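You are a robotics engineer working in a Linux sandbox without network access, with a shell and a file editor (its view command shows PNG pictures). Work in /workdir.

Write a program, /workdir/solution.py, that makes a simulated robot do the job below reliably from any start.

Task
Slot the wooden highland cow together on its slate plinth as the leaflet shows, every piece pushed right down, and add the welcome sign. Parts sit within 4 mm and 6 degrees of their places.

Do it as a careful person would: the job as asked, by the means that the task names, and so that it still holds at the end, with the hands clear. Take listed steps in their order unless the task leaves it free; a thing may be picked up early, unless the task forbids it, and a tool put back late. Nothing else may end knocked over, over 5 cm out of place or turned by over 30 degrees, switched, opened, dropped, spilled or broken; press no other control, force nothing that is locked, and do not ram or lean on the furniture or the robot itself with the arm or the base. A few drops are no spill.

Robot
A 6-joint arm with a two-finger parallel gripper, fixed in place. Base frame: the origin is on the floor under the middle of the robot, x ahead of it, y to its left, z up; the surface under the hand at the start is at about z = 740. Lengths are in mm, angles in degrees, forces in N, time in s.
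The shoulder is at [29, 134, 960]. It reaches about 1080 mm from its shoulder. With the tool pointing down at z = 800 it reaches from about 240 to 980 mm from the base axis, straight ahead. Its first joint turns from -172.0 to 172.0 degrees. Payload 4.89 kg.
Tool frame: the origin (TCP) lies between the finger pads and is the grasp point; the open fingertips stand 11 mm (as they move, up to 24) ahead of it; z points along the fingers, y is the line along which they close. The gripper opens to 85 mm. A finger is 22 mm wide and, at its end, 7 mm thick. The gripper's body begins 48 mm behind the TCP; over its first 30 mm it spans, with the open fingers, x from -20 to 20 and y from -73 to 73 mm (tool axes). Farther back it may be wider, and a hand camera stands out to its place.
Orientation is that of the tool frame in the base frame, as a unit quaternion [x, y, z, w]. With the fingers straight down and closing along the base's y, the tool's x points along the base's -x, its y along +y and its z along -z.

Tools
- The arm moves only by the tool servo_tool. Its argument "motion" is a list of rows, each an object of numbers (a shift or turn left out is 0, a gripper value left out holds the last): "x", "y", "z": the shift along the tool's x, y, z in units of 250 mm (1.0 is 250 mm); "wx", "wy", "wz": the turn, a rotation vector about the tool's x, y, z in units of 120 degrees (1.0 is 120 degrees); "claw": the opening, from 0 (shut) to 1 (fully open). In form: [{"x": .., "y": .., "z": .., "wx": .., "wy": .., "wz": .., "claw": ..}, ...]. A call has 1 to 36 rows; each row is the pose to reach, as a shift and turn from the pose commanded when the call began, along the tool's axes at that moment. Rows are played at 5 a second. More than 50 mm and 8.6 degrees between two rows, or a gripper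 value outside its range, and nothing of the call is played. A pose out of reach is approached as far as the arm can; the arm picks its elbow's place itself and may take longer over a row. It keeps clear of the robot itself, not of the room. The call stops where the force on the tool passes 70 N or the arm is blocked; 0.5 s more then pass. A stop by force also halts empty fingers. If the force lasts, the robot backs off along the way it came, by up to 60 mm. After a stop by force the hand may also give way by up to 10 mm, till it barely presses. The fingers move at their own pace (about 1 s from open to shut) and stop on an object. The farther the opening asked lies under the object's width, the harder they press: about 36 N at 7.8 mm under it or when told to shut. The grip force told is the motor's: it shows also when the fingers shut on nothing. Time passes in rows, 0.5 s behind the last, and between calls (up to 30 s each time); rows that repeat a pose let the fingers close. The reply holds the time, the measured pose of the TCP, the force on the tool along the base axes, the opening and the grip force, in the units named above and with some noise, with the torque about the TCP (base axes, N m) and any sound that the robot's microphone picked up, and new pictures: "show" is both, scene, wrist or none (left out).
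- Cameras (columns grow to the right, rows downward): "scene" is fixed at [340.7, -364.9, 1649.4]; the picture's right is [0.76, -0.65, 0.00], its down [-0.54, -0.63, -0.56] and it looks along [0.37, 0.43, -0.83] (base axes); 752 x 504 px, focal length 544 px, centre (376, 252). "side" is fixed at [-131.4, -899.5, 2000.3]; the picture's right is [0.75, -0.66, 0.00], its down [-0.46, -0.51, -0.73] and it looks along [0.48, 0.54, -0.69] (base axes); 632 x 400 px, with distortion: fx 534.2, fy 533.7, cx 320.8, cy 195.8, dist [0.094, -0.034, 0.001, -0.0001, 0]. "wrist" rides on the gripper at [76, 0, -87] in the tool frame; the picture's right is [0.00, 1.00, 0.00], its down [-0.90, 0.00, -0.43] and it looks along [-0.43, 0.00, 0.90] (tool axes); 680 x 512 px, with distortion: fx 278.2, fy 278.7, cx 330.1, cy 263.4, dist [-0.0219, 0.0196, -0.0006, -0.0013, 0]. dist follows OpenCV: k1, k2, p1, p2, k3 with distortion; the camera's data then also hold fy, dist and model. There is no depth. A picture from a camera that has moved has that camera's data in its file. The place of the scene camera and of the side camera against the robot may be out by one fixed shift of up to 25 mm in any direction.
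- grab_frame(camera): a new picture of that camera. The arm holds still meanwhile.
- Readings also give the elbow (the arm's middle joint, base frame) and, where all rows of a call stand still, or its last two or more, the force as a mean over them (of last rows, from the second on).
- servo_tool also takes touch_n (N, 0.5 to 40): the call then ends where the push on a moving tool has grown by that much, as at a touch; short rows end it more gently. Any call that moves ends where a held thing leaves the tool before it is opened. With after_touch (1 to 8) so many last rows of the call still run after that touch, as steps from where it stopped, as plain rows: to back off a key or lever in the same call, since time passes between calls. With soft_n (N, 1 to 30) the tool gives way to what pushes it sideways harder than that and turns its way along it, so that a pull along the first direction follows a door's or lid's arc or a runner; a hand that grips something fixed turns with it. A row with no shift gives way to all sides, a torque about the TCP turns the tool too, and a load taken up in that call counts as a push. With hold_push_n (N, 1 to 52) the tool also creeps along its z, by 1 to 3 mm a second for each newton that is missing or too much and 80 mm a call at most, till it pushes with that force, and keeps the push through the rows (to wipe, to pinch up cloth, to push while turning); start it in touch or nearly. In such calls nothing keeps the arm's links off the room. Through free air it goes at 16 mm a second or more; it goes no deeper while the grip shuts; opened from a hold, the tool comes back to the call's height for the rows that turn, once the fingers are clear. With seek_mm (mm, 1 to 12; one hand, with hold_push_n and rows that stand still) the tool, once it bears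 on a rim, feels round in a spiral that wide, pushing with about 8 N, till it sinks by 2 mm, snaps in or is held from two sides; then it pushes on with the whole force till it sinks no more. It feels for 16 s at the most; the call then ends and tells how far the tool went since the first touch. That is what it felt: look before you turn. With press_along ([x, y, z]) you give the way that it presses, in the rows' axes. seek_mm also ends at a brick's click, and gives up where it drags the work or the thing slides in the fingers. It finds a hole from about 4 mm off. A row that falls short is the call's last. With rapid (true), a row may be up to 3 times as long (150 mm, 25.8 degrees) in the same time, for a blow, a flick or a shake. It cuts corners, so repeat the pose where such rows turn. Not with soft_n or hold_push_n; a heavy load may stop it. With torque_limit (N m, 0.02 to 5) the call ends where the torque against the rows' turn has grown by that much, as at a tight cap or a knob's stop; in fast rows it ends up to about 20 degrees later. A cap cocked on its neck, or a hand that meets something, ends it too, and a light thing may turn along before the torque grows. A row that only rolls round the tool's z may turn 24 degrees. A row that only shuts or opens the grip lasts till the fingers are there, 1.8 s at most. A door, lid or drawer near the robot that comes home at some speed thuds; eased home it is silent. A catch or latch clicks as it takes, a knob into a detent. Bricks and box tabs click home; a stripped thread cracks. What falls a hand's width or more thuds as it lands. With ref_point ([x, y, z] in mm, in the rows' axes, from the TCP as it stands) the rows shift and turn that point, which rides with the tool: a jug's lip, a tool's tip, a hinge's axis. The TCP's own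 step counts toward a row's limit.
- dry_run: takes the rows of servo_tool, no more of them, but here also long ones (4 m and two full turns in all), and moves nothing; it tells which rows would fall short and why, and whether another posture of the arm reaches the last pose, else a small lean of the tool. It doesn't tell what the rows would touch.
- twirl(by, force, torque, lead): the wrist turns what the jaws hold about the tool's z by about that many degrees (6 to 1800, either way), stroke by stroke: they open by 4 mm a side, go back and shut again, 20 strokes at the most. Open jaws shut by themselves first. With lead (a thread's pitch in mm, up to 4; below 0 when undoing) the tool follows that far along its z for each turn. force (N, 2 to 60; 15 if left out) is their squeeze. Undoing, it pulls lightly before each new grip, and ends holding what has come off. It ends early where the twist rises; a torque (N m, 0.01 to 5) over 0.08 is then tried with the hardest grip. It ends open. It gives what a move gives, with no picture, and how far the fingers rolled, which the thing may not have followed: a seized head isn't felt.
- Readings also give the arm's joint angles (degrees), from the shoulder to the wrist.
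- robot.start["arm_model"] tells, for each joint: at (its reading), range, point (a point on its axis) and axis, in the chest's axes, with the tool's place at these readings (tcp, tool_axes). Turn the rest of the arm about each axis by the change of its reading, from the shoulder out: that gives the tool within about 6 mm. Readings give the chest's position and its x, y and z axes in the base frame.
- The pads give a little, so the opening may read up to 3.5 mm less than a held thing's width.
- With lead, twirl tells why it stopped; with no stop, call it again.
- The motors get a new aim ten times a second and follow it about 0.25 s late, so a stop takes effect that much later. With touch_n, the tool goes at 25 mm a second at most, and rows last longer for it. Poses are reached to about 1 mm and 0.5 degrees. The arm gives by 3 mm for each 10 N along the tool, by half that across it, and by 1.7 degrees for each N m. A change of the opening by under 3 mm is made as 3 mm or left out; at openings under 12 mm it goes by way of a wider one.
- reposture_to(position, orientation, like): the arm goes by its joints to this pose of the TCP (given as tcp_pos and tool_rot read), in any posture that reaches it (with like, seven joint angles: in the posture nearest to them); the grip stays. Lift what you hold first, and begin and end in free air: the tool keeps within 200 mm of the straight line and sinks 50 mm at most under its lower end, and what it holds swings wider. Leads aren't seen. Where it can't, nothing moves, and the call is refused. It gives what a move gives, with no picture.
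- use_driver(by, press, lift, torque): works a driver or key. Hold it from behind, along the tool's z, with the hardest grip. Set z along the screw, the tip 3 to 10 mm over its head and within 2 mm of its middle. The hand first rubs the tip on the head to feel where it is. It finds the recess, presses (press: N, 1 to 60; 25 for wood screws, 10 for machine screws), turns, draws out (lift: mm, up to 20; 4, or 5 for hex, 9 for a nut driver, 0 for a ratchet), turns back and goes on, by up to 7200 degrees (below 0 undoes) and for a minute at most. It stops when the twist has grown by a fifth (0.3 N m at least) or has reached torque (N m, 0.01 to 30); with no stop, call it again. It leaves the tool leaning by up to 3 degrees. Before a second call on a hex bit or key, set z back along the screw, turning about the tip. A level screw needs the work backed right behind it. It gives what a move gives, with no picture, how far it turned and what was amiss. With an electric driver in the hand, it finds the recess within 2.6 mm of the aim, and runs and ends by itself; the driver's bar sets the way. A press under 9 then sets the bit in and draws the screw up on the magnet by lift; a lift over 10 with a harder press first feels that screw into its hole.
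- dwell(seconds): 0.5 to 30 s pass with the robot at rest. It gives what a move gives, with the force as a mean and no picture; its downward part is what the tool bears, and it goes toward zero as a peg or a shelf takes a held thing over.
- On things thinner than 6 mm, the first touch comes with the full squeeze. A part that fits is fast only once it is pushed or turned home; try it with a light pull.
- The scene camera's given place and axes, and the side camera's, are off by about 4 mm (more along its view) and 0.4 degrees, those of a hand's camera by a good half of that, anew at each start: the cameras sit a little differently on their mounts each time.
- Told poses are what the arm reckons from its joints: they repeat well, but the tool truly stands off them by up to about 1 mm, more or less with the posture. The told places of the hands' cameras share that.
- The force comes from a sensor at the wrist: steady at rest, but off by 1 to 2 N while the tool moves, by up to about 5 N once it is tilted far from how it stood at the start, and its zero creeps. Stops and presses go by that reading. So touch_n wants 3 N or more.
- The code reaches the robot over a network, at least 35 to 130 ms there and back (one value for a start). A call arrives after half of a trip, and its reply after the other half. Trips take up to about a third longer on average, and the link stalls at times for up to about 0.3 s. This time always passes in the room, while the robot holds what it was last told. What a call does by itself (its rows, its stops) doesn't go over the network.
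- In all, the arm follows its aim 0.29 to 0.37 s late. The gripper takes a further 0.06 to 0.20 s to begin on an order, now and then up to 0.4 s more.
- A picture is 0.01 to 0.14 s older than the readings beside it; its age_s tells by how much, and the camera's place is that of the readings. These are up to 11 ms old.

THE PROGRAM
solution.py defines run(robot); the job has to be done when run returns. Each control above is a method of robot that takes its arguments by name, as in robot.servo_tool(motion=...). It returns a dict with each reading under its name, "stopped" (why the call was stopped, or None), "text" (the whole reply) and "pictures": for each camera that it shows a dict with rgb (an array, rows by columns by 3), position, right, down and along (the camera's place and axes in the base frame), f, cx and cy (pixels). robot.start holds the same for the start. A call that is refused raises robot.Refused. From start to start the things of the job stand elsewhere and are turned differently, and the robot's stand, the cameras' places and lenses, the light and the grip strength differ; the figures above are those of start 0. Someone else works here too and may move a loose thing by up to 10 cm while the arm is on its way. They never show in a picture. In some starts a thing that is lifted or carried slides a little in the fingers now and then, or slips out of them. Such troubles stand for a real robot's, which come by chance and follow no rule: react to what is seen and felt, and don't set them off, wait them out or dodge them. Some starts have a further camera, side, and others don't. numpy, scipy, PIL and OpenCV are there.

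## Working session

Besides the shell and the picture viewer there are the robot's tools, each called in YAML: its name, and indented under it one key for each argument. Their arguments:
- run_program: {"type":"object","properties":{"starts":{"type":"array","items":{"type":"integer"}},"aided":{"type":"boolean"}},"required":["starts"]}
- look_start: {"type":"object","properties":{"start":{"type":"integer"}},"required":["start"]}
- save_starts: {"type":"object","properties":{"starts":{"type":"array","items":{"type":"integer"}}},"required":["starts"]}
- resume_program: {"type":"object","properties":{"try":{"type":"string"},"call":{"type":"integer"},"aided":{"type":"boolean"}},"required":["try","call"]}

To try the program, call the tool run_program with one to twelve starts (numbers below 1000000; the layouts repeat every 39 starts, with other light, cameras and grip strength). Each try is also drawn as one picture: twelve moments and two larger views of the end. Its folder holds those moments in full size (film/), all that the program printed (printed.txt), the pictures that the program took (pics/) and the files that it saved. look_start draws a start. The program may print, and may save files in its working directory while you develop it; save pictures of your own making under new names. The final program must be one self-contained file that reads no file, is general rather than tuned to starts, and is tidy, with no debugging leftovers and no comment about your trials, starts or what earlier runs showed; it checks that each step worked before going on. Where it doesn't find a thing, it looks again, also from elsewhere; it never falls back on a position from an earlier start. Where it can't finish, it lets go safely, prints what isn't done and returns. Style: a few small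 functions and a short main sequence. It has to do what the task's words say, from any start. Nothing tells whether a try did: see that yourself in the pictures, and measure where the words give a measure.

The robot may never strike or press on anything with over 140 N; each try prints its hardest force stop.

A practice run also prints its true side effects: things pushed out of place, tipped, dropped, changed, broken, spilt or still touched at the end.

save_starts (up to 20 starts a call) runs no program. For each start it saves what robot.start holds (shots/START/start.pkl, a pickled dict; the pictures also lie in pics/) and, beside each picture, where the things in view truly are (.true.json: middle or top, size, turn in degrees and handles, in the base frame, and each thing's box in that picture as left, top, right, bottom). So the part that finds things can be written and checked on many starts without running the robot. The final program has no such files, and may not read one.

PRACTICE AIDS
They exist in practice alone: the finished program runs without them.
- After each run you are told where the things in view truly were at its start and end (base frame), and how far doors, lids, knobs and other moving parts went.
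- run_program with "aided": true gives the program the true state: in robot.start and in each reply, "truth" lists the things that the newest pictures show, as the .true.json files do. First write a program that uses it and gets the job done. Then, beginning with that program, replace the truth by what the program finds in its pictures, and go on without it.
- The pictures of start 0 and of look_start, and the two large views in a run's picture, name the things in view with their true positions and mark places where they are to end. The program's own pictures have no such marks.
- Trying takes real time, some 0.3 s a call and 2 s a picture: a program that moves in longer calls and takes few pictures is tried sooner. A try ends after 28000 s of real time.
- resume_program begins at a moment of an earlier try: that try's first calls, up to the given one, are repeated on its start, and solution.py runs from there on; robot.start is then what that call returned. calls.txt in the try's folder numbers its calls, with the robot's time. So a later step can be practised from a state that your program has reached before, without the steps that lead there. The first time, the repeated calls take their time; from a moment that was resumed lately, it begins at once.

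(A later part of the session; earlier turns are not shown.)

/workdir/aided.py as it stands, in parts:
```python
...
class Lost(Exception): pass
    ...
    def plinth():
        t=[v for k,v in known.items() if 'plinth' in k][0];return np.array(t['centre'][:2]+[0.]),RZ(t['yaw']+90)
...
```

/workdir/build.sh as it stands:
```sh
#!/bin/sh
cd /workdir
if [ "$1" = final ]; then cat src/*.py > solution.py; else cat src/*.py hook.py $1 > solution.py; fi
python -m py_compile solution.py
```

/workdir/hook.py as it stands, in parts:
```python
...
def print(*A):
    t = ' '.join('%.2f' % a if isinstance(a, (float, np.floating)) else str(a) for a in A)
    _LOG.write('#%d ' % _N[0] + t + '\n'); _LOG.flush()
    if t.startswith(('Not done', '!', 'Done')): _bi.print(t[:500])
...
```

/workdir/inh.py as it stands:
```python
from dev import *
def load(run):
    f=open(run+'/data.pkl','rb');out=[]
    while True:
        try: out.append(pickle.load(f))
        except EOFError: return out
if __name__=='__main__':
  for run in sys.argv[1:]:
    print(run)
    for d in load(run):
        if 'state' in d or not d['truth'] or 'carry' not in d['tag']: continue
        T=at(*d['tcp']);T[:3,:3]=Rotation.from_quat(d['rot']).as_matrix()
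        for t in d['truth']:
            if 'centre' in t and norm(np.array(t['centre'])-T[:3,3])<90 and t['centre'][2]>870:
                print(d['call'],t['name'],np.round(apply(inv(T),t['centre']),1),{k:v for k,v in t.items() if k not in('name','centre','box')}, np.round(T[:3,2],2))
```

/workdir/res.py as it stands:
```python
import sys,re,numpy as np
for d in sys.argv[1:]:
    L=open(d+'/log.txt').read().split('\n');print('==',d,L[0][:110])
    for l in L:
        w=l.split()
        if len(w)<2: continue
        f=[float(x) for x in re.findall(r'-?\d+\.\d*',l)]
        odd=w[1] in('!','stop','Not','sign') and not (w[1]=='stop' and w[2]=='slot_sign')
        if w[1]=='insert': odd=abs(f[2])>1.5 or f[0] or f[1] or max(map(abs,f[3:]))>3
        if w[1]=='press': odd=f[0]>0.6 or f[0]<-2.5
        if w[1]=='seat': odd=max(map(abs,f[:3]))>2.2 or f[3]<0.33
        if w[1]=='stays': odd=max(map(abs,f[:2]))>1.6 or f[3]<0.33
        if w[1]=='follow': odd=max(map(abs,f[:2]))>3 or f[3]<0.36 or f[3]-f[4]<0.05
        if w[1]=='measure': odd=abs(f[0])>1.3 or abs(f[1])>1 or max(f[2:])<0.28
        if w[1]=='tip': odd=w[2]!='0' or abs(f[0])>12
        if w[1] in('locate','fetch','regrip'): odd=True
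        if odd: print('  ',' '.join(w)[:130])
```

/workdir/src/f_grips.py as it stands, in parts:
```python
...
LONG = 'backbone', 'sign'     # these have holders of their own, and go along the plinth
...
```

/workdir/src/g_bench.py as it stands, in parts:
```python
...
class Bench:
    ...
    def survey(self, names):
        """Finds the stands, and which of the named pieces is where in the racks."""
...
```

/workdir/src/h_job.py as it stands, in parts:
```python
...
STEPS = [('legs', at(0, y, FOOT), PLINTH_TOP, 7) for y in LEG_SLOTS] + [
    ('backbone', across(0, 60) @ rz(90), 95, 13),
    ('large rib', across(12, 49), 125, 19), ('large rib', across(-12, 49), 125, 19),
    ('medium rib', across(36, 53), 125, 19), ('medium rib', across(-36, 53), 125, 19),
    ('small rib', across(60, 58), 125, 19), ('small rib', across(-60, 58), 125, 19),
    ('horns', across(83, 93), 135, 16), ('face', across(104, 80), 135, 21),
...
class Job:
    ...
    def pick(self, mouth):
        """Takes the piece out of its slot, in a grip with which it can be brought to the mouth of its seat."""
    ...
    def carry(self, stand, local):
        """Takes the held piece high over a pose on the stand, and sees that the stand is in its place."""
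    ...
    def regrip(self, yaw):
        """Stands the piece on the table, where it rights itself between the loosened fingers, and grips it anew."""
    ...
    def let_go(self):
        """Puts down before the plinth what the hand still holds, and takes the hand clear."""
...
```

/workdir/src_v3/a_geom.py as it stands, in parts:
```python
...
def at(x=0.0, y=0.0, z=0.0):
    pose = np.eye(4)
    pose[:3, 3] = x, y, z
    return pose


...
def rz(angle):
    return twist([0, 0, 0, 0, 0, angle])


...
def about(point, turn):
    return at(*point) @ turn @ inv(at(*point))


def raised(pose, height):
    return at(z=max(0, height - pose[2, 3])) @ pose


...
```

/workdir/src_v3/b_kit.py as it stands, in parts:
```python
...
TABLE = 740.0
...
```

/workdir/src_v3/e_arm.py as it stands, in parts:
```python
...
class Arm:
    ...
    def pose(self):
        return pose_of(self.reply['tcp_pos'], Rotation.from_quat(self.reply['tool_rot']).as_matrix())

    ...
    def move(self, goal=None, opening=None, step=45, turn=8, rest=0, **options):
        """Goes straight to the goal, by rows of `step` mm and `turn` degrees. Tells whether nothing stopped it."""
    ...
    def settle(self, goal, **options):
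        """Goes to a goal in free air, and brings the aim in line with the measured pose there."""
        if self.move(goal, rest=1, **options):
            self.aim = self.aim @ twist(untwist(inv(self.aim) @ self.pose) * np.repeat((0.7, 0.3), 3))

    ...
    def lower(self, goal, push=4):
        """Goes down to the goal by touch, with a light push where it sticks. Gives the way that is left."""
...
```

```bash
cd /workdir && python res.py runs/038_start126 | cut -c1-170; tail -22 runs/038_start121/log.txt | cut -c1-150
```

```text
== runs/038_start126 #26 plinth [889.74  49.41] -0.13 mount [ 1.47  0.88 -1.99 -0.03  0.26  0.11]
   #68 tip -15 tilt -0.00
   #90 ! SLIDE large rib 1.99 5.77 -3.54
   #97 stop lower [890.4, 51.3, 944.3] 6.10 [0.4, 0.1, 0.9] stopped in row 16: the force on the tool changed by as much as was ask
   #98 insert large rib [0. 0.] 53.40 [0.3, -0.2, 6.7]
   #101 stop lower [889.9, 52.6, 944.1] 6.10 [0.1, -0.1, 1.1] stopped in row 15: the force on the tool changed by as much as was ask
   #102 insert large rib [0. 1.5] 53.30 [0.6, -0.1, 7.1]
   #105 stop lower [890.1, 49.9, 944.3] 6.10 [0.6, 0.2, 0.9] stopped in row 15: the force on the tool changed by as much as was ask
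   #106 insert large rib [ 0. -1.5] 53.40 [-0.3, 0.3, 6.6]
   #110 stop lower [739.0, 49.6, 844.2] 6.10 [0.7, -0.4, 0.7] stopped in row 12: the force on the tool changed by as much as was ask
   #111 regrip 0 8.00
   #115 stop rise [739.7, 49.8, 986.0] 0.00 [0.1, -0.1, -0.4] stopped in row 4: the held thing left the tool; the commanded pose is
   #115 ! Trouble: the large rib is not in the hand
   #137 locate large rib [748 2 746] 0.58 None | [776 446 792] 0.17 rack | [776 446 792] 0.17 rack | [886 53 835] 0.06 plinth | up 1.
   #137 fetch 2 axis [ 0.69 0.09 -0.71] at [ 7.78 8.78 75. ] 55.00 to None [643.3 55.82 765.53] [-0. -0.71 -0.71]
   #143 ! Trouble: the large rib is not in the hand
   #144 stop rise [745.8, -26.3, 869.5] 0.00 [0.9, 1.1, -0.8] stopped in row 3: the held thing left the tool; the commanded pose is
   #165 locate large rib [746 22 746] 0.58 None | [777 446 792] 0.17 rack | [777 446 792] 0.17 rack | [886 52 835] 0.06 plinth | up 1
   #165 fetch 1 axis [ 0.7 0.07 -0.71] at [ 7.78 8.78 75. ] 55.00 to None [651.99 28.03 765.53] [ 0.61 -0.35 -0.71]
   #171 ! Trouble: the large rib is not in the hand
   #172 stop rise [741.8, -6.3, 869.5] 0.00 [0.9, 1.3, -0.9] stopped in row 3: the held thing left the tool; the commanded pose is
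   #193 locate large rib [745 42 746] 0.57 None | [777 449 792] 0.15 rack | [777 449 792] 0.15 rack | [887 53 835] 0.06 plinth | up 1
   #193 fetch 1 axis [ 0.7 0.05 -0.71] at [ 7.78 8.78 75. ] 55.00 to None [651.99 28.03 765.53] [ 0.61 -0.35 -0.71]
   #199 stop grip [741.2, 13.2, 770.3] 0.00 [1.0, 1.2, -1.0] stopped in row 1: the held thing left the tool; the commanded pose is
   #199 ! Trouble: the large rib is not in the hand
   #221 locate large rib [745 59 746] 0.57 None | [777 446 792] 0.18 rack | [777 446 792] 0.18 rack | [886 53 835] 0.06 plinth | up -
   #221 fetch 1 axis [ 0.71 0.04 -0.7 ] at [-7.78 -8.78 75. ] 55.00 to None [651.62 28.1 765.53] [ 0.61 -0.35 -0.71]
   #227 stop grip [741.5, 31.1, 770.1] 0.00 [1.0, 0.6, -0.5] stopped in row 2: the held thing left the tool; the commanded pose is
   #227 ! Trouble: the large rib is not in the hand
   #249 locate large rib [746 54 745] 0.57 None | [777 446 792] 0.17 rack | [777 446 792] 0.17 rack | [886 53 835] 0.06 plinth | up -
   #249 fetch 1 axis [ 0.7 0.05 -0.71] at [-7.78 -8.78 75. ] 55.00 to None [651.62 28.1 765.53] [ 0.61 -0.35 -0.71]
   #255 stop grip [742.2, 25.0, 770.4] 0.00 [1.0, 0.8, -0.5] stopped in row 2: the held thing left the tool; the commanded pose is
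   #255 ! Trouble: the large rib is not in the hand
   #277 locate large rib [745 73 745] 0.54 None | [776 446 792] 0.17 rack | [776 446 792] 0.17 rack | [887 53 835] 0.06 plinth | up 1
   #277 fetch 1 axis [ 0.7 0.04 -0.72] at [ 7.78 8.78 75. ] 55.00 to None [651.99 28.03 765.53] [ 0.61 -0.35 -0.71]
   #283 stop grip [741.0, 43.8, 770.3] 0.00 [0.8, 1.3, -0.2] stopped in row 2: the held thing left the tool; the commanded pose is
   #283 ! Trouble: the large rib is not in the hand
   #305 locate large rib [746 93 745] 0.55 None | [777 446 792] 0.17 rack | [777 446 792] 0.17 rack | [886 53 835] 0.06 plinth | up -
   #305 fetch 1 axis [ 0.71 0.02 -0.71] at [-7.78 -8.78 75. ] 55.00 to None [651.62 28.1 765.53] [ 0.61 -0.35 -0.71]
   #311 stop grip [740.4, 63.9, 770.2] 0.00 [0.6, 1.3, 0.1] stopped in row 4: the held thing left the tool; the commanded pose is
   #311 ! Trouble: the large rib is not in the hand
   #333 locate large rib [747 113 746] 0.55 None | [777 446 792] 0.16 rack | [777 446 792] 0.16 rack | [886 53 835] 0.06 plinth | up 
   #333 fetch 1 axis [ 0.7 -0.01 -0.71] at [ 7.78 8.78 75. ] 55.00 to None [651.99 28.03 765.53] [ 0.61 -0.35 -0.71]
   #339 ! Trouble: the large rib is not in the hand
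   #340 stop rise [740.5, 84.4, 869.6] 0.00 [1.2, 1.6, -1.0] stopped in row 3: the held thing left the tool; the commanded pose is
   #361 locate large rib [748 132 745] 0.56 None | [776 446 792] 0.19 rack | [776 446 792] 0.19 rack | [892 54 835] 0.06 plinth | up 
   #361 fetch 1 axis [ 0.7 -0.02 -0.71] at [ 7.78 8.78 75. ] 55.00 to None [651.99 28.03 765.53] [ 0.61 -0.35 -0.71]
   #367 stop grip [741.3, 103.4, 770.2] 0.00 [1.9, 1.0, 0.6] stopped in row 1: the held thing left the tool; the commanded pose is
   #367 ! Trouble: the large rib is not in the hand
   #368 stop rise [740.9, 103.0, 860.2] 0.00 [1.2, 1.2, -0.6] stopped in row 3: the held thing left the tool; the commanded pose is
   #389 locate large rib [750 151 745] 0.56 None | [777 446 792] 0.16 rack | [777 446 792] 0.16 rack | [886 53 835] 0.06 plinth | up 
   #389 fetch 1 axis [ 0.7 -0.03 -0.72] at [ 7.78 8.78 75. ] 55.00 to None [651.99 28.03 765.53] [ 0.61 -0.35 -0.71]
   #401 stop settle [651.6, 27.8, 915.4] 6.40 [1.3, 2.0, 0.1] stopped in row 9: the held thing left the tool; the commanded pose is
   #402 ! Trouble: the large rib is not in the hand
   #424 locate large rib [776 446 792] 0.16 rack | [887 53 835] 0.06 plinth | [887 53 835] 0.06 plinth | up -0.02
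   #449 locate large rib [776 446 792] 0.13 rack | [890 124 814] 0.11 None | [886 56 835] 0.06 plinth | up -0.02
   #449 Not done, as the large rib was not found: large rib, large rib, medium rib, medium rib, small rib, small rib, horns, face, mu
#443  measure sign [ 0.01 -0.1 ] 0.60
#445  stays sign's holder [-0.26  0.57 -0.06] 0.65
#446  tip 0 tilt -0.00
#447 ! SLIDE sign 5.96 2.82 3.70
#448  grip sign 5.90
#452  stays plinth [ 0.26 -0.44 -0.02] 0.61
#455   stop slot_sign [761.1, 9.4, 811.9] 5.90 [0.9, 0.2, -0.2] stopped in row 9: the force on the tool changed by as much as was aske
#455  sign slid 4.64
#459  sign wedge [-57.4    0.21  15.34] [-59.91   0.2   15.82] [1.3, -0.2, 0.0]
#467   stop press_sign [767.5, 10.2, 802.5] 0.00 [0.6, -2.1, 1.0] stopped in row 8: the force on the tool changed by as much as was aske
#467  sign press 0.92 [0.6, -2.1, 1.0]
#472  seat sign [-2.89  1.79  2.74] 0.35
#474  follow rack [-0.46 -0.28 -0.04] 0.80 0.62
#474  measure tail [-0.14 -0.1 ] 0.39
#476  stays rack [ 0.14 -0.35 -0.04] 0.81
#477  tip 0 tilt 0.00
#478  grip tail 5.90
#481  stays plinth [ 0.99  0.43 -0.03] 0.53
#483  insert tail [0. 0.] -0.10 [0.7, 0.2, -0.3]
#489  press tail -1.10 [0.4, 0.4, 0.7]
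#493  seat tail [-0.49  0.16  0.55] 0.47
#493 Done
```

```bash
cd /workdir && for s in 120 121 122; do echo == $s; grep -E "SLIDE|insert|regrip|Trouble|sign " runs/038_start$s/log.txt | sed -E 's/ +/ /g' | awk '{ if ($2=="insert") {printf "%s ", $(NF-3)} else {printf "\n%s | ", substr($0,1,70)} }'; done
```

```text
== 120

#38 ! SLIDE legs 0.36 7.98 -1.37 | 21.00 22.60 20.30 
#59 regrip 0 8.90 | 13.30 14.40 12.90 0.80 0.60 
#103 ! SLIDE backbone -4.70 5.80 -3.42 | 23.90 22.60 22.40 
#124 regrip 0 5.70 | 17.60 17.80 35.80 17.60 1.00 
#163 ! SLIDE large rib -0.99 9.41 0.00 | 3.50 
#187 ! SLIDE large rib 2.99 8.48 3.86 | 56.00 3.00 
#214 ! SLIDE medium rib 0.69 7.12 0.76 | 0.20 
#237 ! SLIDE medium rib -2.66 5.06 -3.77 | 1.10 0.50 0.10 -0.50 0.20 0.10 
#367 ! SLIDE fringe 3.57 9.66 2.33 | 0.70 
#386 measure sign [ 0.03 -0.05] 0.66 | 
#390 grip sign 5.90 | 
#396 stop slot_sign [711.2, -37.0, 807.4] 5.90 [-0.3, 0.2, 0.0] stoppe | 
#396 sign slid 0.14 | 
#399 stop slot_sign [719.1, -37.0, 806.1] 5.90 [-0.2, -0.2, -0.1] stop | 
#400 sign wedge [-57.3 -0.14 18.66] [-58.56 0.34 16.61] [3.0, -1.0, 2. | 
#408 stop press_sign [718.2, -36.3, 801.5] 0.00 [-0.2, -0.5, 1.1] stop | 
#408 sign press -0.08 [-0.2, -0.5, 1.1] | 
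#413 seat sign [-0.05 -0.48 1.31] 0.71 | 
#419 ! SLIDE tail -1.47 11.35 -1.52 | 0.00 == 121
0.40 0.50 
#70 ! SLIDE backbone -0.72 17.19 2.99 | 18.10 18.10 18.20 
#91 regrip 0 18.20 | 0.20 
#114 ! SLIDE large rib 4.87 7.62 2.63 | 54.90 3.20 0.40 -0.20 
#183 ! SLIDE medium rib 0.99 6.51 -0.95 | 45.80 45.90 45.80 
#204 regrip 0 7.30 | 0.40 
#227 ! SLIDE small rib -2.79 7.09 0.59 | 4.00 
#251 ! SLIDE small rib 2.95 8.64 -1.69 | 47.80 47.70 47.60 
#272 regrip 0 8.10 | 39.10 -0.10 
#299 ! SLIDE horns -1.30 12.50 2.82 | 26.20 25.60 26.60 
#320 regrip 0 12.80 | 0.00 
#343 ! SLIDE face 3.32 7.44 -3.02 | 25.50 25.00 26.00 
#364 regrip 0 14.90 | 13.60 13.10 14.10 -0.20 0.00 
#420 ! SLIDE fringe -1.40 8.30 0.08 | 11.90 2.90 
#443 measure sign [ 0.01 -0.1 ] 0.60 | 
#447 ! SLIDE sign 5.96 2.82 3.70 | 
#448 grip sign 5.90 | 
#455 stop slot_sign [761.1, 9.4, 811.9] 5.90 [0.9, 0.2, -0.2] stopped  | 
#455 sign slid 4.64 | 
#459 sign wedge [-57.4 0.21 15.34] [-59.91 0.2 15.82] [1.3, -0.2, 0.0] | 
#467 stop press_sign [767.5, 10.2, 802.5] 0.00 [0.6, -2.1, 1.0] stoppe | 
#467 sign press 0.92 [0.6, -2.1, 1.0] | 
#472 seat sign [-2.89 1.79 2.74] 0.35 | -0.10 == 122
0.30 
#53 ! SLIDE legs 2.25 6.43 0.58 | 19.50 19.20 20.80 
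#74 regrip 0 6.70 | 12.80 12.20 14.30 11.70 12.00 14.80 10.70 9.30 10.20 
#118 regrip 0 1.90 | 
#121 ! Trouble: the legs does not go into the slot | 1.90 0.80 0.20 0.00 -0.20 
#220 ! SLIDE medium rib -5.48 8.04 -3.20 | 0.20 
#243 ! SLIDE medium rib -1.69 12.15 -1.72 | 3.10 
#266 ! SLIDE small rib -0.50 8.63 -0.47 | 4.00 
#290 ! SLIDE small rib -5.99 8.01 -1.56 | 47.20 47.20 47.20 
#311 regrip 0 7.70 | 40.00 39.90 40.00 40.00 0.50 
#350 ! SLIDE horns 4.36 9.91 -2.49 | 23.30 22.90 23.90 
#371 regrip 0 10.40 | 13.00 12.70 13.50 13.10 13.00 13.30 12.70 0.10 0.40 0.30 -0.70 
#481 measure sign [ 0.14 -0.02] 0.63 | 
#486 ! SLIDE sign -3.88 2.69 -0.47 | 
#487 grip sign 6.00 | 
#494 stop slot_sign [711.0, -138.6, 813.0] 6.00 [-0.3, 0.5, -0.9] stop | 
#494 sign slid 5.74 | 
#497 stop slot_sign [716.3, -138.3, 812.9] 6.00 [-0.5, 0.7, -1.1] stop | 
#498 sign wedge [-57.24 0.07 19.87] [-58.18 0.11 19.41] [0.1, 0.7, 6.7 | 
#501 stop slot_sign [715.8, -138.7, 812.6] 6.00 [0.2, 0.6, -0.7] stopp | 
#502 sign wedge [-57.81 -0.32 19.56] [-59.04 -0.34 19.21] [0.7, 0.8, 6 | 
#505 stop slot_sign [716.5, -137.7, 812.4] 6.00 [-0.1, 0.4, -1.0] stop | 
#506 sign wedge [-57.36 0.81 19.38] [-58.28 1.16 18.72] [2.3, -0.2, 4. | 
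#509 stop slot_sign [716.2, -139.8, 812.3] 6.00 [0.2, 0.4, -0.6] stopp | 
#510 sign wedge [-57.41 -1.42 19.26] [-58.02 -1.19 18.86] [2.7, 1.0, 4 | 
#513 stop slot_sign [715.8, -138.1, 812.2] 6.00 [-0.2, 0.5, -1.1] stop | 
#514 sign wedge [-57.74 0.36 19.24] [-58.34 -0.04 19.07] [1.9, 2.5, 5. | 
#516 ! Trouble: the sign does not go into the slot | -0.21 
#533 measure sign [ 4.2 -0.33] 0.67 | 
#537 grip sign 6.00 | 
#543 stop slot_sign [711.0, -138.2, 807.3] 6.00 [-0.2, 0.2, -0.7] stop | 
#543 sign slid 0.04 | 
#546 stop slot_sign [718.6, -138.8, 806.5] 6.00 [0.1, 0.4, -1.0] stopp | 
#547 sign wedge [-57.33 -0.47 19.04] [-58.25 0.21 17.48] [2.4, 1.6, 2. | 
#555 stop press_sign [717.3, -138.7, 801.5] 0.00 [-0.6, 3.3, -0.8] sto | 
#555 sign press -0.08 [-0.6, 3.3, -0.8] | 
#560 seat sign [ 0.56 -0.35 0.76] 0.67 | -0.20 
```

```bash
cd /workdir && grep -E "insert legs" runs/038_start122/log.txt runs/038_start120/log.txt | sed -E 's/ +/ /g;s/runs.038_//;s/.log.txt//' ; echo; grep -h -E "insert legs" runs/035*/log.txt runs/037*/log.txt | sed -E 's/ +/ /g' | awk '$(NF-3)>2 || $4!="[0." || $5!="0.]"' | head -40; grep -h -E "insert legs" runs/035*/log.txt runs/037*/log.txt | wc -l; python - <<'E'
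from inh import *
for d in load('runs/038_start126'):
    if 'state' in d or not d['truth']: continue
    if d['call'] in (130,131,132,133,160,161,190):
        for t in d['truth']:
            if t['name']=='large rib' and t['centre'][1]<200 and t['centre'][1]>-200: print(d['call'],t)
E
```

```text
start122:#43 insert legs [0. 0.] 0.30 [0.1, 0.5, 0.6]
start122:#61 insert legs [0. 0.] 19.50 [0.5, 0.8, 5.5]
start122:#65 insert legs [0. 1.5] 19.20 [0.4, 0.5, 8.0]
start122:#69 insert legs [ 0. -1.5] 20.80 [-2.4, 0.7, 7.9]
start122:#82 insert legs [0. 0.] 12.80 [0.2, 1.5, 5.6]
start122:#86 insert legs [0. 1.5] 12.20 [1.0, -1.0, 8.0]
start122:#90 insert legs [ 0. -1.5] 14.30 [-2.2, 0.7, 8.0]
start122:#94 insert legs [3.5 0. ] 11.70 [0.8, 1.4, 7.3]
start122:#98 insert legs [-3.5 0. ] 12.00 [0.6, 1.6, 7.8]
start122:#102 insert legs [-1.5 -0.7] 14.80 [-1.9, 0.9, 7.3]
start122:#106 insert legs [1.5 0.7] 10.70 [0.6, 0.9, 5.5]
start122:#110 insert legs [7. 0.] 9.30 [1.4, 1.1, 5.5]
start122:#114 insert legs [-7. 0.] 10.20 [-0.5, 0.9, 7.2]
start122:#132 insert legs [0. 0.] 1.90 [-0.9, -0.1, 4.5]
start122:#147 insert legs [0. 0.] 0.80 [0.2, 0.2, 0.1]
start120:#46 insert legs [0. 0.] 21.00 [-0.5, -0.6, 9.0]
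start120:#50 insert legs [0. 1.5] 22.60 [-3.0, 0.2, 9.1]
start120:#54 insert legs [ 0. -1.5] 20.30 [0.2, 1.3, 7.9]
start120:#67 insert legs [0. 0.] 13.30 [-0.6, -0.1, 8.7]
start120:#71 insert legs [0. 1.5] 14.40 [-3.2, -0.2, 8.5]
start120:#75 insert legs [ 0. -1.5] 12.90 [-0.2, 1.5, 8.2]
start120:#78 insert legs [3.5 0. ] 0.80 [-0.9, -0.3, 1.6]
start120:#93 insert legs [0. 0.] 0.60 [-0.5, -0.8, 0.0]

#117 insert legs [0. 0.] 6.70 [-1.2, -0.6, 8.4]
#45 insert legs [0. 0.] 12.40 [-2.6, 0.8, 8.2]
#50 insert legs [0. 1.5] 0.20 [-0.9, -0.2, 2.6]
#44 insert legs [0. 0.] 12.50 [-2.8, -0.4, 7.1]
#48 insert legs [0. 1.5] 14.50 [-1.1, -0.2, 8.0]
#52 insert legs [ 0. -1.5] 12.70 [-3.8, 1.1, 7.9]
#56 insert legs [3.5 0. ] 14.10 [-1.9, -0.2, 7.3]
#60 insert legs [-3.5 0. ] 13.50 [0.0, -0.4, 7.7]
#64 insert legs [7. 0.] 14.70 [-2.6, 0.2, 7.7]
#68 insert legs [-7. 0.] 13.00 [1.2, -0.5, 7.3]
#44 insert legs [0. 0.] 5.10 [0.5, 0.7, 7.0]
#59 insert legs [0. 0.] 12.40 [-2.6, 0.6, 8.4]
#62 insert legs [0. 1.5] 0.00 [0.7, 0.0, 0.4]
#59 insert legs [0. 0.] 18.90 [0.7, -0.2, 5.8]
#63 insert legs [0. 1.5] 22.10 [-1.9, 0.1, 7.7]
#67 insert legs [ 0. -1.5] 18.00 [1.2, 0.8, 7.8]
#71 insert legs [3.5 0. ] 8.40 [-1.8, 0.3, 7.8]
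#75 insert legs [0. 0.] 17.40 [0.1, 0.0, 5.8]
#79 insert legs [ 2. -0.7] 16.30 [0.5, -0.4, 5.6]
#83 insert legs [5. 0.7] 14.90 [1.8, -1.2, 5.4]
#87 insert legs [10.5 0. ] 11.70 [-0.4, 0.4, 8.2]
#91 insert legs [-3.5 0. ] 15.20 [0.5, -0.4, 6.9]
#103 insert legs [0. 0.] 9.40 [-1.6, 0.1, 8.1]
61
130 {'name': 'large rib', 'centre': [748.0, 1.0, 743.0], 'size': [94.0, 6.0, 97.0], 'yaw': 7.0, 'tilt': 90, 'foot_top_z': [740.0, 746.0]}
131 {'name': 'large rib', 'centre': [748.0, 1.0, 743.0], 'size': [94.0, 6.0, 97.0], 'yaw': 7.0, 'tilt': 90, 'foot_top_z': [740.0, 746.0]}
132 {'name': 'large rib', 'centre': [748.0, 1.0, 743.0], 'size': [94.0, 6.0, 97.0], 'yaw': 7.0, 'tilt': 90, 'foot_top_z': [740.0, 746.0]}
133 {'name': 'large rib', 'centre': [748.0, 1.0, 743.0], 'size': [94.0, 6.0, 97.0], 'yaw': 7.0, 'tilt': 90, 'foot_top_z': [740.0, 746.0]}
160 {'name': 'large rib', 'centre': [747.0, 21.0, 743.0], 'size': [94.0, 6.0, 97.0], 'yaw': 5.0, 'tilt': 90, 'foot_top_z': [740.0, 746.0]}
161 {'name': 'large rib', 'centre': [747.0, 21.0, 743.0], 'size': [94.0, 6.0, 97.0], 'yaw': 5.0, 'tilt': 90, 'foot_top_z': [740.0, 746.0]}
190 {'name': 'large rib', 'centre': [746.0, 41.0, 743.0], 'size': [94.0, 6.0, 97.0], 'yaw': 4.0, 'tilt': 90, 'foot_top_z': [740.0, 746.0]}
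```

```bash
cd /workdir && sed -n 156,272p src/d_find.py
```

```text
# ---------------------------------------------------------------- finding a fallen piece

class EdgeSpace:
    """The cells over the table through which several views show an edge. For each, two tensors tell for
    any direction of that edge how plainly the views show it, and how well they could."""
    STEP, LOW, SIZE = 3.0, np.array((480, -660, TABLE - 3)), (220, 440, 64)

    def __init__(self, views, things):
        taken = self.cells_with_edges(views)
        self.points = self.LOW + self.STEP * np.argwhere(taken)
        self.index = np.full(taken.size, -1, np.int32)
        self.index[taken.ravel()] = np.arange(len(self.points))
        self.tensors = np.zeros((len(self.points) + 2, 2, 3, 3), np.float32)
        for view in views:
            field = view.edge_field()
            thin = 2 * (gaussian_filter(field, 1) - gaussian_filter(field, 4))
            for some in np.array_split(np.arange(len(self.points)), 10):
                self.add(view, thin, some[view.sees(self.points[some], things)])
        # The last two stand for the cells under the table, and for those without an edge.
        self.index[::self.SIZE[2]] = -2
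        self.tensors[-2:] = np.multiply.outer([(-1, 1), (-0.15, 1.5)], np.eye(3))

    def cells_with_edges(self, views):
        layer = self.LOW + self.STEP * np.moveaxis(np.indices((*self.SIZE[:2], 1)), 0, -1)[:, :, 0]
        votes = np.zeros(self.SIZE, np.uint8)
        for view in views:
            marks = np.pad(cv2.dilate(np.uint8(np.abs(view.edge_field()) > 0.25), np.ones((3, 3)))[1:-1, 1:-1], 1)
            for k in range(1, self.SIZE[2]):
                votes[..., k] += sample(marks, view.project(layer + (0, 0, self.STEP * k))) > 0
        return next(votes >= least for least in itertools.count(3) if (votes >= least).mean() < 0.08)

    def add(self, view, field, cells):
        pixels = view.project(self.points[cells])
        axes = np.stack([(view.project(self.points[cells] + way) - pixels) @ (1, 1j) for way in np.eye(3)], 1)
        axes = (axes / norm(axes, axis=1, keepdims=True))[..., None]
        pixels = tuple(np.rint(pixels[:, ::-1]).astype(int).T)
        self.tensors[cells, 0] -= (field[pixels].conj()[:, None, None] * axes * axes.swapaxes(1, 2)).real
        self.tensors[cells, 0] -= 0.5 * np.eye(3) * (1 - view.changed[pixels])[:, None, None]
        self.tensors[cells, 1] += (axes * axes.swapaxes(1, 2).conj()).real

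    def plainest(self, count):
        """The places and directions of the plainest edges."""
        values, vectors = np.linalg.eigh(self.tensors[:-2, 0])
        best = np.argsort(-values[:, 2])[:count]
        return self.points[best], vectors[best, :, 2]

    def score(self, poses, points, ways):
        """How well the edge points of a shape show at each of the poses."""
        if len(poses) > 1000:
            return np.concatenate([self.score(half, points, ways) for half in np.array_split(poses, 2)])
        turns = poses[:, :3, :3].swapaxes(1, 2)
        cells = np.rint((points @ turns + poses[:, None, :3, 3] - self.LOW) / self.STEP).astype(int)
        tensors = self.tensors[self.index[np.ravel_multi_index(cells.T, self.SIZE, mode='clip').T]]
        ways = np.float32(ways @ turns)
        shown, seen = np.einsum('nmkij,nmij->kn', tensors, ways[..., None] * ways[..., None, :]) / len(points)
        return shown / np.sqrt(seen + 0.5)


def frames(points, ways, random):
    """Poses at the points with their x along the ways, either way round, and rolled at random."""
    ways = ways * random.choice((-1, 1), (len(ways), 1))
    sides = np.cross(ways, random.normal(size=ways.shape))
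    sides /= norm(sides, axis=1, keepdims=True)
    poses = np.tile(np.eye(4), (len(ways), 1, 1))
    poses[:, :3] = np.stack([ways, sides, np.cross(ways, sides), points], 2)
    return poses


def jolted(poses, shape, sizes, random):
    """The poses, each moved at random by about its size, mostly in the shape's plane."""
    jolts = np.tile(np.eye(4), (len(poses), 1, 1))
    turns = random.normal(size=(len(poses), 3)) * sizes * (0.5, 1, 0.5) / norm(shape.high - shape.centre)
    jolts[:, :3, :3] = Rotation.from_rotvec(turns).as_matrix()
    jolts[:, :3, 3] = random.normal(size=(len(poses), 3)) * sizes * (0.8, 0.3, 0.8)
    return poses @ at(*shape.centre) @ jolts @ at(*-shape.centre)


def guesses(space, shape, hints):
    """Likely poses of the shape: it is laid at random along plain edges and round the hints, and shaken into place."""
    random = np.random.default_rng(0)
    some = random.choice(np.flatnonzero(np.abs(shape.steps[:, 1]) < 0.1), 90, replace=False)
    points, ways = shape.points[some], shape.steps[some] / norm(shape.steps[some], axis=1, keepdims=True)
    places, directions = space.plainest(12000)
    pools = [[jolted(np.tile(hint, (12000, 1, 1)), shape, 25, random)] for hint in hints]
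    own = (random.integers(len(points), size=len(places)) for _ in range(25))
    pools.append(frames(places, directions, random) @ inv(frames(points[k], ways[k], random)) for k in own)
    for pool in pools:
        poses = np.vstack([batch[np.argsort(-space.score(batch, points[:45], ways[:45]))[:150]] for batch in pool])
        scores = space.score(poses, points, ways)
        for _ in range(240):
            tried = jolted(poses, shape, random.choice((1, 2, 4, 12), (len(poses), 1)), random)
            new = space.score(tried, points, ways)
            poses, scores = np.where((new > scores)[:, None, None], tried, poses), np.maximum(new, scores)
            best = np.argsort(-scores)[:max(300, int(0.985 * len(poses)))]
            poses, scores = poses[best], scores[best]
        for _ in range(6):
            if len(poses):
                yield poses[0]
                poses = poses[np.abs((poses - poses[0])[:, :3] @ np.diag([40, 40, 40, 1])).max((1, 2)) > 8]


def fit_freely(views, shape, pose, others):
    parts = [(shape, at(*-shape.centre))]
    pose = pose @ at(*shape.centre)
    for motions in [2 * X, 2 * Y, 2 * Z, 4 * RX, 3 * RY, 3 * RZ], [X, Y, Z, 2 * RX, RY, RZ]:
        pose, score = fit(views, pose, parts, motions, others)
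    pose = pose @ at(*-shape.centre)
    shown = sum(view.sees(apply(pose, shape.face[::40]), others).mean() for view in views)
    return pose, score * min(1, shown / 1.5)


def fit_in_slot(views, shape, slot, others):
    """The shape standing anywhere along the slot, and leaning as far as that lets it."""
    fits = [fit(views, slot @ at(x), [(shape, np.eye(4))], [6 * X, 6 * RX], others) for x in (0, -10, 10, -20, 20)]
    return max(fits, key=lambda found: found[1] + 0.03 * (found is fits[0]))
```

```bash
cd /workdir && cat > x4.py <<'E'


def wig(arm, goal):
    left = arm.lower(goal)
    if left < 7: return left, 0
    pushed = arm.aim
    for k, (x, y, yaw) in enumerate([(0, 3, 0), (0, -3, 0), (0, 0, 3), (0, 0, -3), (3, 0, 0), (-3, 0, 0)]):
        arm.move(at(x, y) @ about(goal[:3, 3], rz(yaw)) @ pushed, step=1.5, turn=1.5, rest=1)
        if arm.pose[2, 3] < pushed[2, 3] + 1.5:
            return arm.lower(goal), k + 1
    return arm.lower(goal), 9
def seek(arm, goal):
    if arm.move(goal, step=3, touch_n=5): return arm.pose[2, 3] - goal[2, 3], 0
    t = arm.reply['clock']
    arm.move(rest=3, hold_push_n=10, seek_mm=4, press_along=(-arm.aim[2, :3]).tolist())
    print('   ', arm.reply['stopped'], arm.reply['text'][:200].replace('\n', ' '))
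    arm.aim = arm.pose
    return arm.pose[2, 3] - goal[2, 3], arm.reply['clock'] - t
def run(robot):
    job = Job(robot); arm = job.arm
    job.bench.survey([step[0] for step in STEPS if step[0] not in LONG])
    seat = STEPS[0][1]
    job.piece = [p for s in job.bench.racks for p in s.pieces if p.name == 'legs'][0]
    job.pick(raised(job.plinth.pose @ seat, TABLE + 40)); job.carry(job.plinth, seat)
    for err in (0, 0, 0), (0, 1.2, 0), (0, -1.2, 0), (0, 0, 1.5), (0, 0, -1.5), (0, 2, 1), (0, -2, -1), (2.5, 0.7, 0), (-2.5, -0.7, 0):
        for method in wig, seek:
            goal = job.plinth.pose @ seat @ at(*err[:2]) @ rz(err[2]) @ job.hand
            arm.settle(at(z=30) @ goal, step=15)
            left, k = method(arm, goal)
            print('R', method.__name__, err, left, k, arm.reply['contact_force'])
            arm.move(at(z=35) @ arm.aim, step=8)
            if not arm.holds: return
            if left > 3: job.regrip(0); job.carry(job.plinth, seat)
    job.let_go()
E
./build.sh x4.py
```

```text
(no output)
```

run_program:
  starts: [122,120]

```text
start 122: the program crashed; ended at 324 s after 141 calls; force stops 0; side effects: none; picture: runs/039_start122/film.png
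truly, at the start (base frame, mm): large rib middle [739.0, 299.0, 794.0], turned -14.0 degrees; pair of legs middle [731.0, 266.0, 790.0], turned -14.0 degrees; cow face middle [723.0, 233.0, 780.0], turned -14.0 degrees; small rib middle [714.0, 200.0, 783.0], turned -14.0 degrees; cow muzzle middle [706.0, 167.0, 767.0], turned -14.0 degrees; medium rib middle [697.0, 134.0, 789.0], turned -14.0 degrees; cow tail middle [655.0, -278.0, 778.0], turned 20.0 degrees; medium rib middle [667.0, -310.0, 789.0], turned 20.0 degrees; pair of horns middle [678.0, -342.0, 783.0], turned 20.0 degrees; pair of legs middle [689.0, -374.0, 790.0], turned 20.0 degrees; small rib middle [701.0, -406.0, 783.0], turned 20.0 degrees; cow fringe middle [712.0, -438.0, 769.0], turned 20.0 degrees; large rib middle [724.0, -470.0, 794.0], turned 20.0 degrees; cow backbone middle [859.0, 244.0, 783.0], turned -104.0 degrees; welcome sign middle [958.0, -320.0, 765.0], turned -114.0 degrees; slotted holder middle [689.0, -374.0, 749.0], turned -70.0 degrees
truly, at the end (base frame, mm): large rib middle [739.0, 299.0, 794.0], turned -14.0 degrees; pair of legs middle [597.0, -101.0, 785.0], turned 0.0 degrees; cow face middle [723.0, 233.0, 780.0], turned -14.0 degrees; small rib middle [714.0, 200.0, 783.0], turned -14.0 degrees; cow muzzle middle [706.0, 167.0, 767.0], turned -14.0 degrees; medium rib middle [697.0, 134.0, 789.0], turned -14.0 degrees; cow tail middle [655.0, -278.0, 778.0], turned 20.0 degrees; medium rib middle [667.0, -310.0, 789.0], turned 20.0 degrees; pair of horns middle [678.0, -342.0, 783.0], turned 20.0 degrees; pair of legs middle [689.0, -374.0, 790.0], turned 20.0 degrees; small rib middle [701.0, -406.0, 783.0], turned 20.0 degrees; cow fringe middle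 [712.0, -438.0, 769.0], turned 20.0 degrees; large rib middle [724.0, -470.0, 794.0], turned 20.0 degrees; cow backbone middle [859.0, 244.0, 783.0], turned -104.0 degrees; welcome sign middle [958.0, -320.0, 765.0], turned -114.0 degrees; slate plinth middle [790.0, -100.0, 750.0], turned -90.0 degrees
Traceback (most recent call last):
  File "solution.py", line 1506, in run
    if left > 3: job.regrip(0); job.carry(job.plinth, seat)
                 ~~~~~~~~~~^^^
  File "solution.py", line 1208, in regrip
    return self.grip(self.hand)
           ~~~~~~~~~^^^^^^^^^^^
  File "solution.py", line 1134, in grip
    self.check_hold()
    ~~~~~~~~~~~~~~~^^
  File "solution.py", line 1127, in check_hold
    raise Trouble(f'the {self.piece.name} is not in the hand')
<run_path>.Trouble: the legs is not in the hand

start 120: the program crashed; ended at 209 s after 92 calls; force stops 0; side effects: none; picture: runs/039_start120/film.png
truly, at the start (base frame, mm): large rib middle [710.0, 374.0, 794.0], turned -8.0 degrees; pair of legs middle [705.0, 341.0, 790.0], turned -8.0 degrees; cow face middle [700.0, 307.0, 780.0], turned -8.0 degrees; small rib middle [696.0, 273.0, 783.0], turned -8.0 degrees; cow muzzle middle [691.0, 240.0, 767.0], turned -8.0 degrees; medium rib middle [686.0, 206.0, 789.0], turned -8.0 degrees; cow tail middle [695.0, -227.0, 778.0], turned 9.0 degrees; medium rib middle [701.0, -261.0, 789.0], turned 9.0 degrees; pair of horns middle [706.0, -294.0, 783.0], turned 9.0 degrees; pair of legs middle [711.0, -328.0, 790.0], turned 9.0 degrees; small rib middle [716.0, -362.0, 783.0], turned 9.0 degrees; cow fringe middle [721.0, -395.0, 769.0], turned 9.0 degrees; large rib middle [726.0, -429.0, 794.0], turned 9.0 degrees; cow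 backbone middle [820.0, 375.0, 783.0], turned -81.0 degrees; welcome sign middle [862.0, -270.0, 765.0], turned -113.0 degrees; slotted holder middle [698.0, 290.0, 749.0], turned -98.0 degrees
truly, at the end (base frame, mm): large rib middle [710.0, 374.0, 794.0], turned -8.0 degrees; pair of legs middle [701.0, -6.0, 788.0], turned 10.0 degrees; cow face middle [700.0, 307.0, 780.0], turned -8.0 degrees; small rib middle [696.0, 273.0, 783.0], turned -8.0 degrees; cow muzzle middle [691.0, 240.0, 767.0], turned -8.0 degrees; medium rib middle [686.0, 206.0, 789.0], turned -8.0 degrees; cow tail middle [695.0, -227.0, 778.0], turned 9.0 degrees; medium rib middle [701.0, -261.0, 789.0], turned 9.0 degrees; pair of horns middle [706.0, -294.0, 783.0], turned 9.0 degrees; pair of legs middle [711.0, -328.0, 790.0], turned 9.0 degrees; small rib middle [716.0, -362.0, 783.0], turned 9.0 degrees; cow fringe middle [721.0, -395.0, 769.0], turned 9.0 degrees; large rib middle [726.0, -429.0, 794.0], turned 9.0 degrees; cow backbone middle [820.0, 375.0, 783.0], turned -81.0 degrees; welcome sign middle [862.0, -270.0, 765.0], turned -113.0 degrees; slate plinth middle [790.0, 0.0, 750.0], turned -90.0 degrees
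Traceback (most recent call last):
  File "solution.py", line 1506, in run
    if left > 3: job.regrip(0); job.carry(job.plinth, seat)
                                ~~~~~~~~~^^^^^^^^^^^^^^^^^^
  File "solution.py", line 1165, in carry
    self.check_hold()
    ~~~~~~~~~~~~~~~^^
  File "solution.py", line 1127, in check_hold
    raise Trouble(f'the {self.piece.name} is not in the hand')
<run_path>.Trouble: the legs is not in the hand
```

```bash
cd /workdir && for s in 122 120; do grep -E " R |regrip|stays plinth" runs/039_start$s/log.txt | cut -c1-90 | grep -v stop | awk '$2!="stays"'; grep -E "^#[0-9]+     " runs/039_start$s/log.txt | cut -c1-200 | head -5; done
```

```text
#43 R wig (0, 0, 0) 0.40 0 [0.5, 0.0, 0.7]
#46 R seek (0, 0, 0) 0.50 0 [0.4, 1.4, 0.5]
#49 R wig (0, 1.2, 0) 0.50 0 [0.1, 0.6, 0.6]
#52 R seek (0, 1.2, 0) 0.20 0 [0.5, 0.4, 1.1]
#64 R wig (0, -1.2, 0) 14.20 9 [2.1, 0.1, 10.7]
#69  regrip 0 1.10
#77 R seek (0, -1.2, 0) 8.50 17.30 [7.7, -1.1, 9.3]
#83  regrip 0 4.80
#99 R wig (0, 0, 1.5) 11.20 9 [0.2, 1.6, 7.7]
#104  regrip 0 0.30
#112 R seek (0, 0, 1.5) 7.30 17.30 [0.3, 1.1, 7.4]
#117  regrip 0 2.30
#133 R wig (0, 0, -1.5) 10.20 9 [2.2, 1.8, 6.9]
#138  regrip 0 2.20
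#77     None clock: 192.9 tcp_pos: [793.3, -61.8, 842.7] tool_rot: [-0.005, 1.0, -0.002, 0.005] contact_force: [7.7, -1.1, 9.3] mean force: [1.64, -0.07, 7.48] moment: [-0.07, -0.21, -0.01] opening: 6
#112     None clock: 271.0 tcp_pos: [797.4, -62.6, 841.5] tool_rot: [0.009, 1.0, 0.003, -0.004] contact_force: [0.3, 1.1, 7.4] mean force: [1.37, 0.42, 7.23] moment: [0.06, 0.29, 0.08] opening: 6.0 gr
#43 R wig (0, 0, 0) 0.10 0 [-0.6, 0.3, 0.2]
#46 R seek (0, 0, 0) 0.00 0 [-0.9, 0.0, 1.0]
#49 R wig (0, 1.2, 0) 0.10 0 [-1.2, -1.7, 1.6]
#52 R seek (0, 1.2, 0) 0.40 0 [0.3, -2.3, 0.8]
#57 R wig (0, -1.2, 0) -0.10 0 [-0.4, 0.2, 0.8]
#60 R seek (0, -1.2, 0) 0.00 0 [-0.4, 0.5, 0.5]
#69 R wig (0, 0, 1.5) 1.10 4 [-0.3, -1.3, 2.9]
#73 R seek (0, 0, 1.5) -0.20 3.20 [-0.3, -0.6, 1.2]
#83 R wig (0, 0, -1.5) 3.30 5 [1.4, -1.5, 5.3]
#88  regrip 0 0.40
#73     stopped in row 4: it sank and bears again, or is held from two sides; the commanded pose is now the measured one clock: 175.6 tcp_pos: [790.9, 39.4, 834.0] tool_rot: [0.0, 1.0, -0.009, 0.003] 
```

```bash
cd /workdir && tail -12 runs/039_start120/log.txt | cut -c1-170; tail -8 runs/039_start120/calls.txt; sed -n '/#106/,/#115/p' runs/038_start126/log.txt | cut -c1-150; python - <<'E'
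import cv2,glob,numpy as np
f=sorted(glob.glob('runs/039_start120/pics/*wrist.png'))[-4:]+sorted(glob.glob('runs/039_start122/pics/*wrist.png'))[-6:]
print(f)
cv2.imwrite('v/a.png',np.hstack([cv2.imread(x)[:,260:400] for x in f]))
E
```

```text
#63   stop lower [790.4, 39.1, 847.9] 5.90 [-0.1, 0.1, 1.0] stopped in row 9: the force on the tool changed by as much as was aske
#69 R wig (0, 0, 1.5) 1.10 4 [-0.3, -1.3, 2.9]
#72   stop seek [790.9, 39.0, 846.0] 5.90 [-0.4, -0.3, 0.9] stopped in row 9: the force on the tool changed by as much as was aske
#73   stop seek [790.9, 39.4, 834.0] 5.90 [-0.3, -0.6, 1.2] stopped in row 4: it sank and bears again, or is held from two sides; 
#73     stopped in row 4: it sank and bears again, or is held from two sides; the commanded pose is now the measured one clock: 175.6 tcp_pos: [790.9, 39.4, 834.0] tool_r
#73 R seek (0, 0, 1.5) -0.20 3.20 [-0.3, -0.6, 1.2]
#76   stop lower [791.0, 38.7, 847.4] 5.90 [-0.8, -0.2, 0.2] stopped in row 9: the force on the tool changed by as much as was aske
#83 R wig (0, 0, -1.5) 3.30 5 [1.4, -1.5, 5.3]
#86  stays plinth [ 0.01 -0.13 -0.06] 0.76
#88  regrip 0 0.40
#91  grip legs 5.90
#92   stop rise [640.4, 1.0, 946.6] 0.00 [-1.1, 0.0, -0.5] stopped in row 3: the held thing left the tool; the commanded pose is 
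85 194.8 s servo_tool
86 196.6 s servo_tool
87 198.8 s servo_tool
88 202.0 s servo_tool
89 203.7 s servo_tool
90 204.8 s servo_tool
91 207.2 s servo_tool
92 208.5 s servo_tool
#106  insert large rib [ 0.  -1.5] 53.40 [-0.3, 0.3, 6.6]
#108  stays plinth [-0.57 -0.4  -0.07] 0.68
#110   stop lower [739.0, 49.6, 844.2] 6.10 [0.7, -0.4, 0.7] stopped in row 12: the force on the tool changed by as much as was ask
#111  regrip 0 8.00
#114  grip large rib 6.10
#115   stop rise [739.7, 49.8, 986.0] 0.00 [0.1, -0.1, -0.4] stopped in row 4: the held thing left the tool; the commanded pose is 
['runs/039_start120/pics/046_wrist.png', 'runs/039_start120/pics/048_wrist.png', 'runs/039_start120/pics/055_wrist.png', 'runs/039_start120/pics/109_wrist.png', 'runs/039_start122/pics/112_wrist.png', 'runs/039_start122/pics/128_wrist.png', 'runs/039_start122/pics/136_wrist.png', 'runs/039_start122/pics/143_wrist.png', 'runs/039_start122/pics/151_wrist.png', 'runs/039_start122/pics/166_wrist.png']
```

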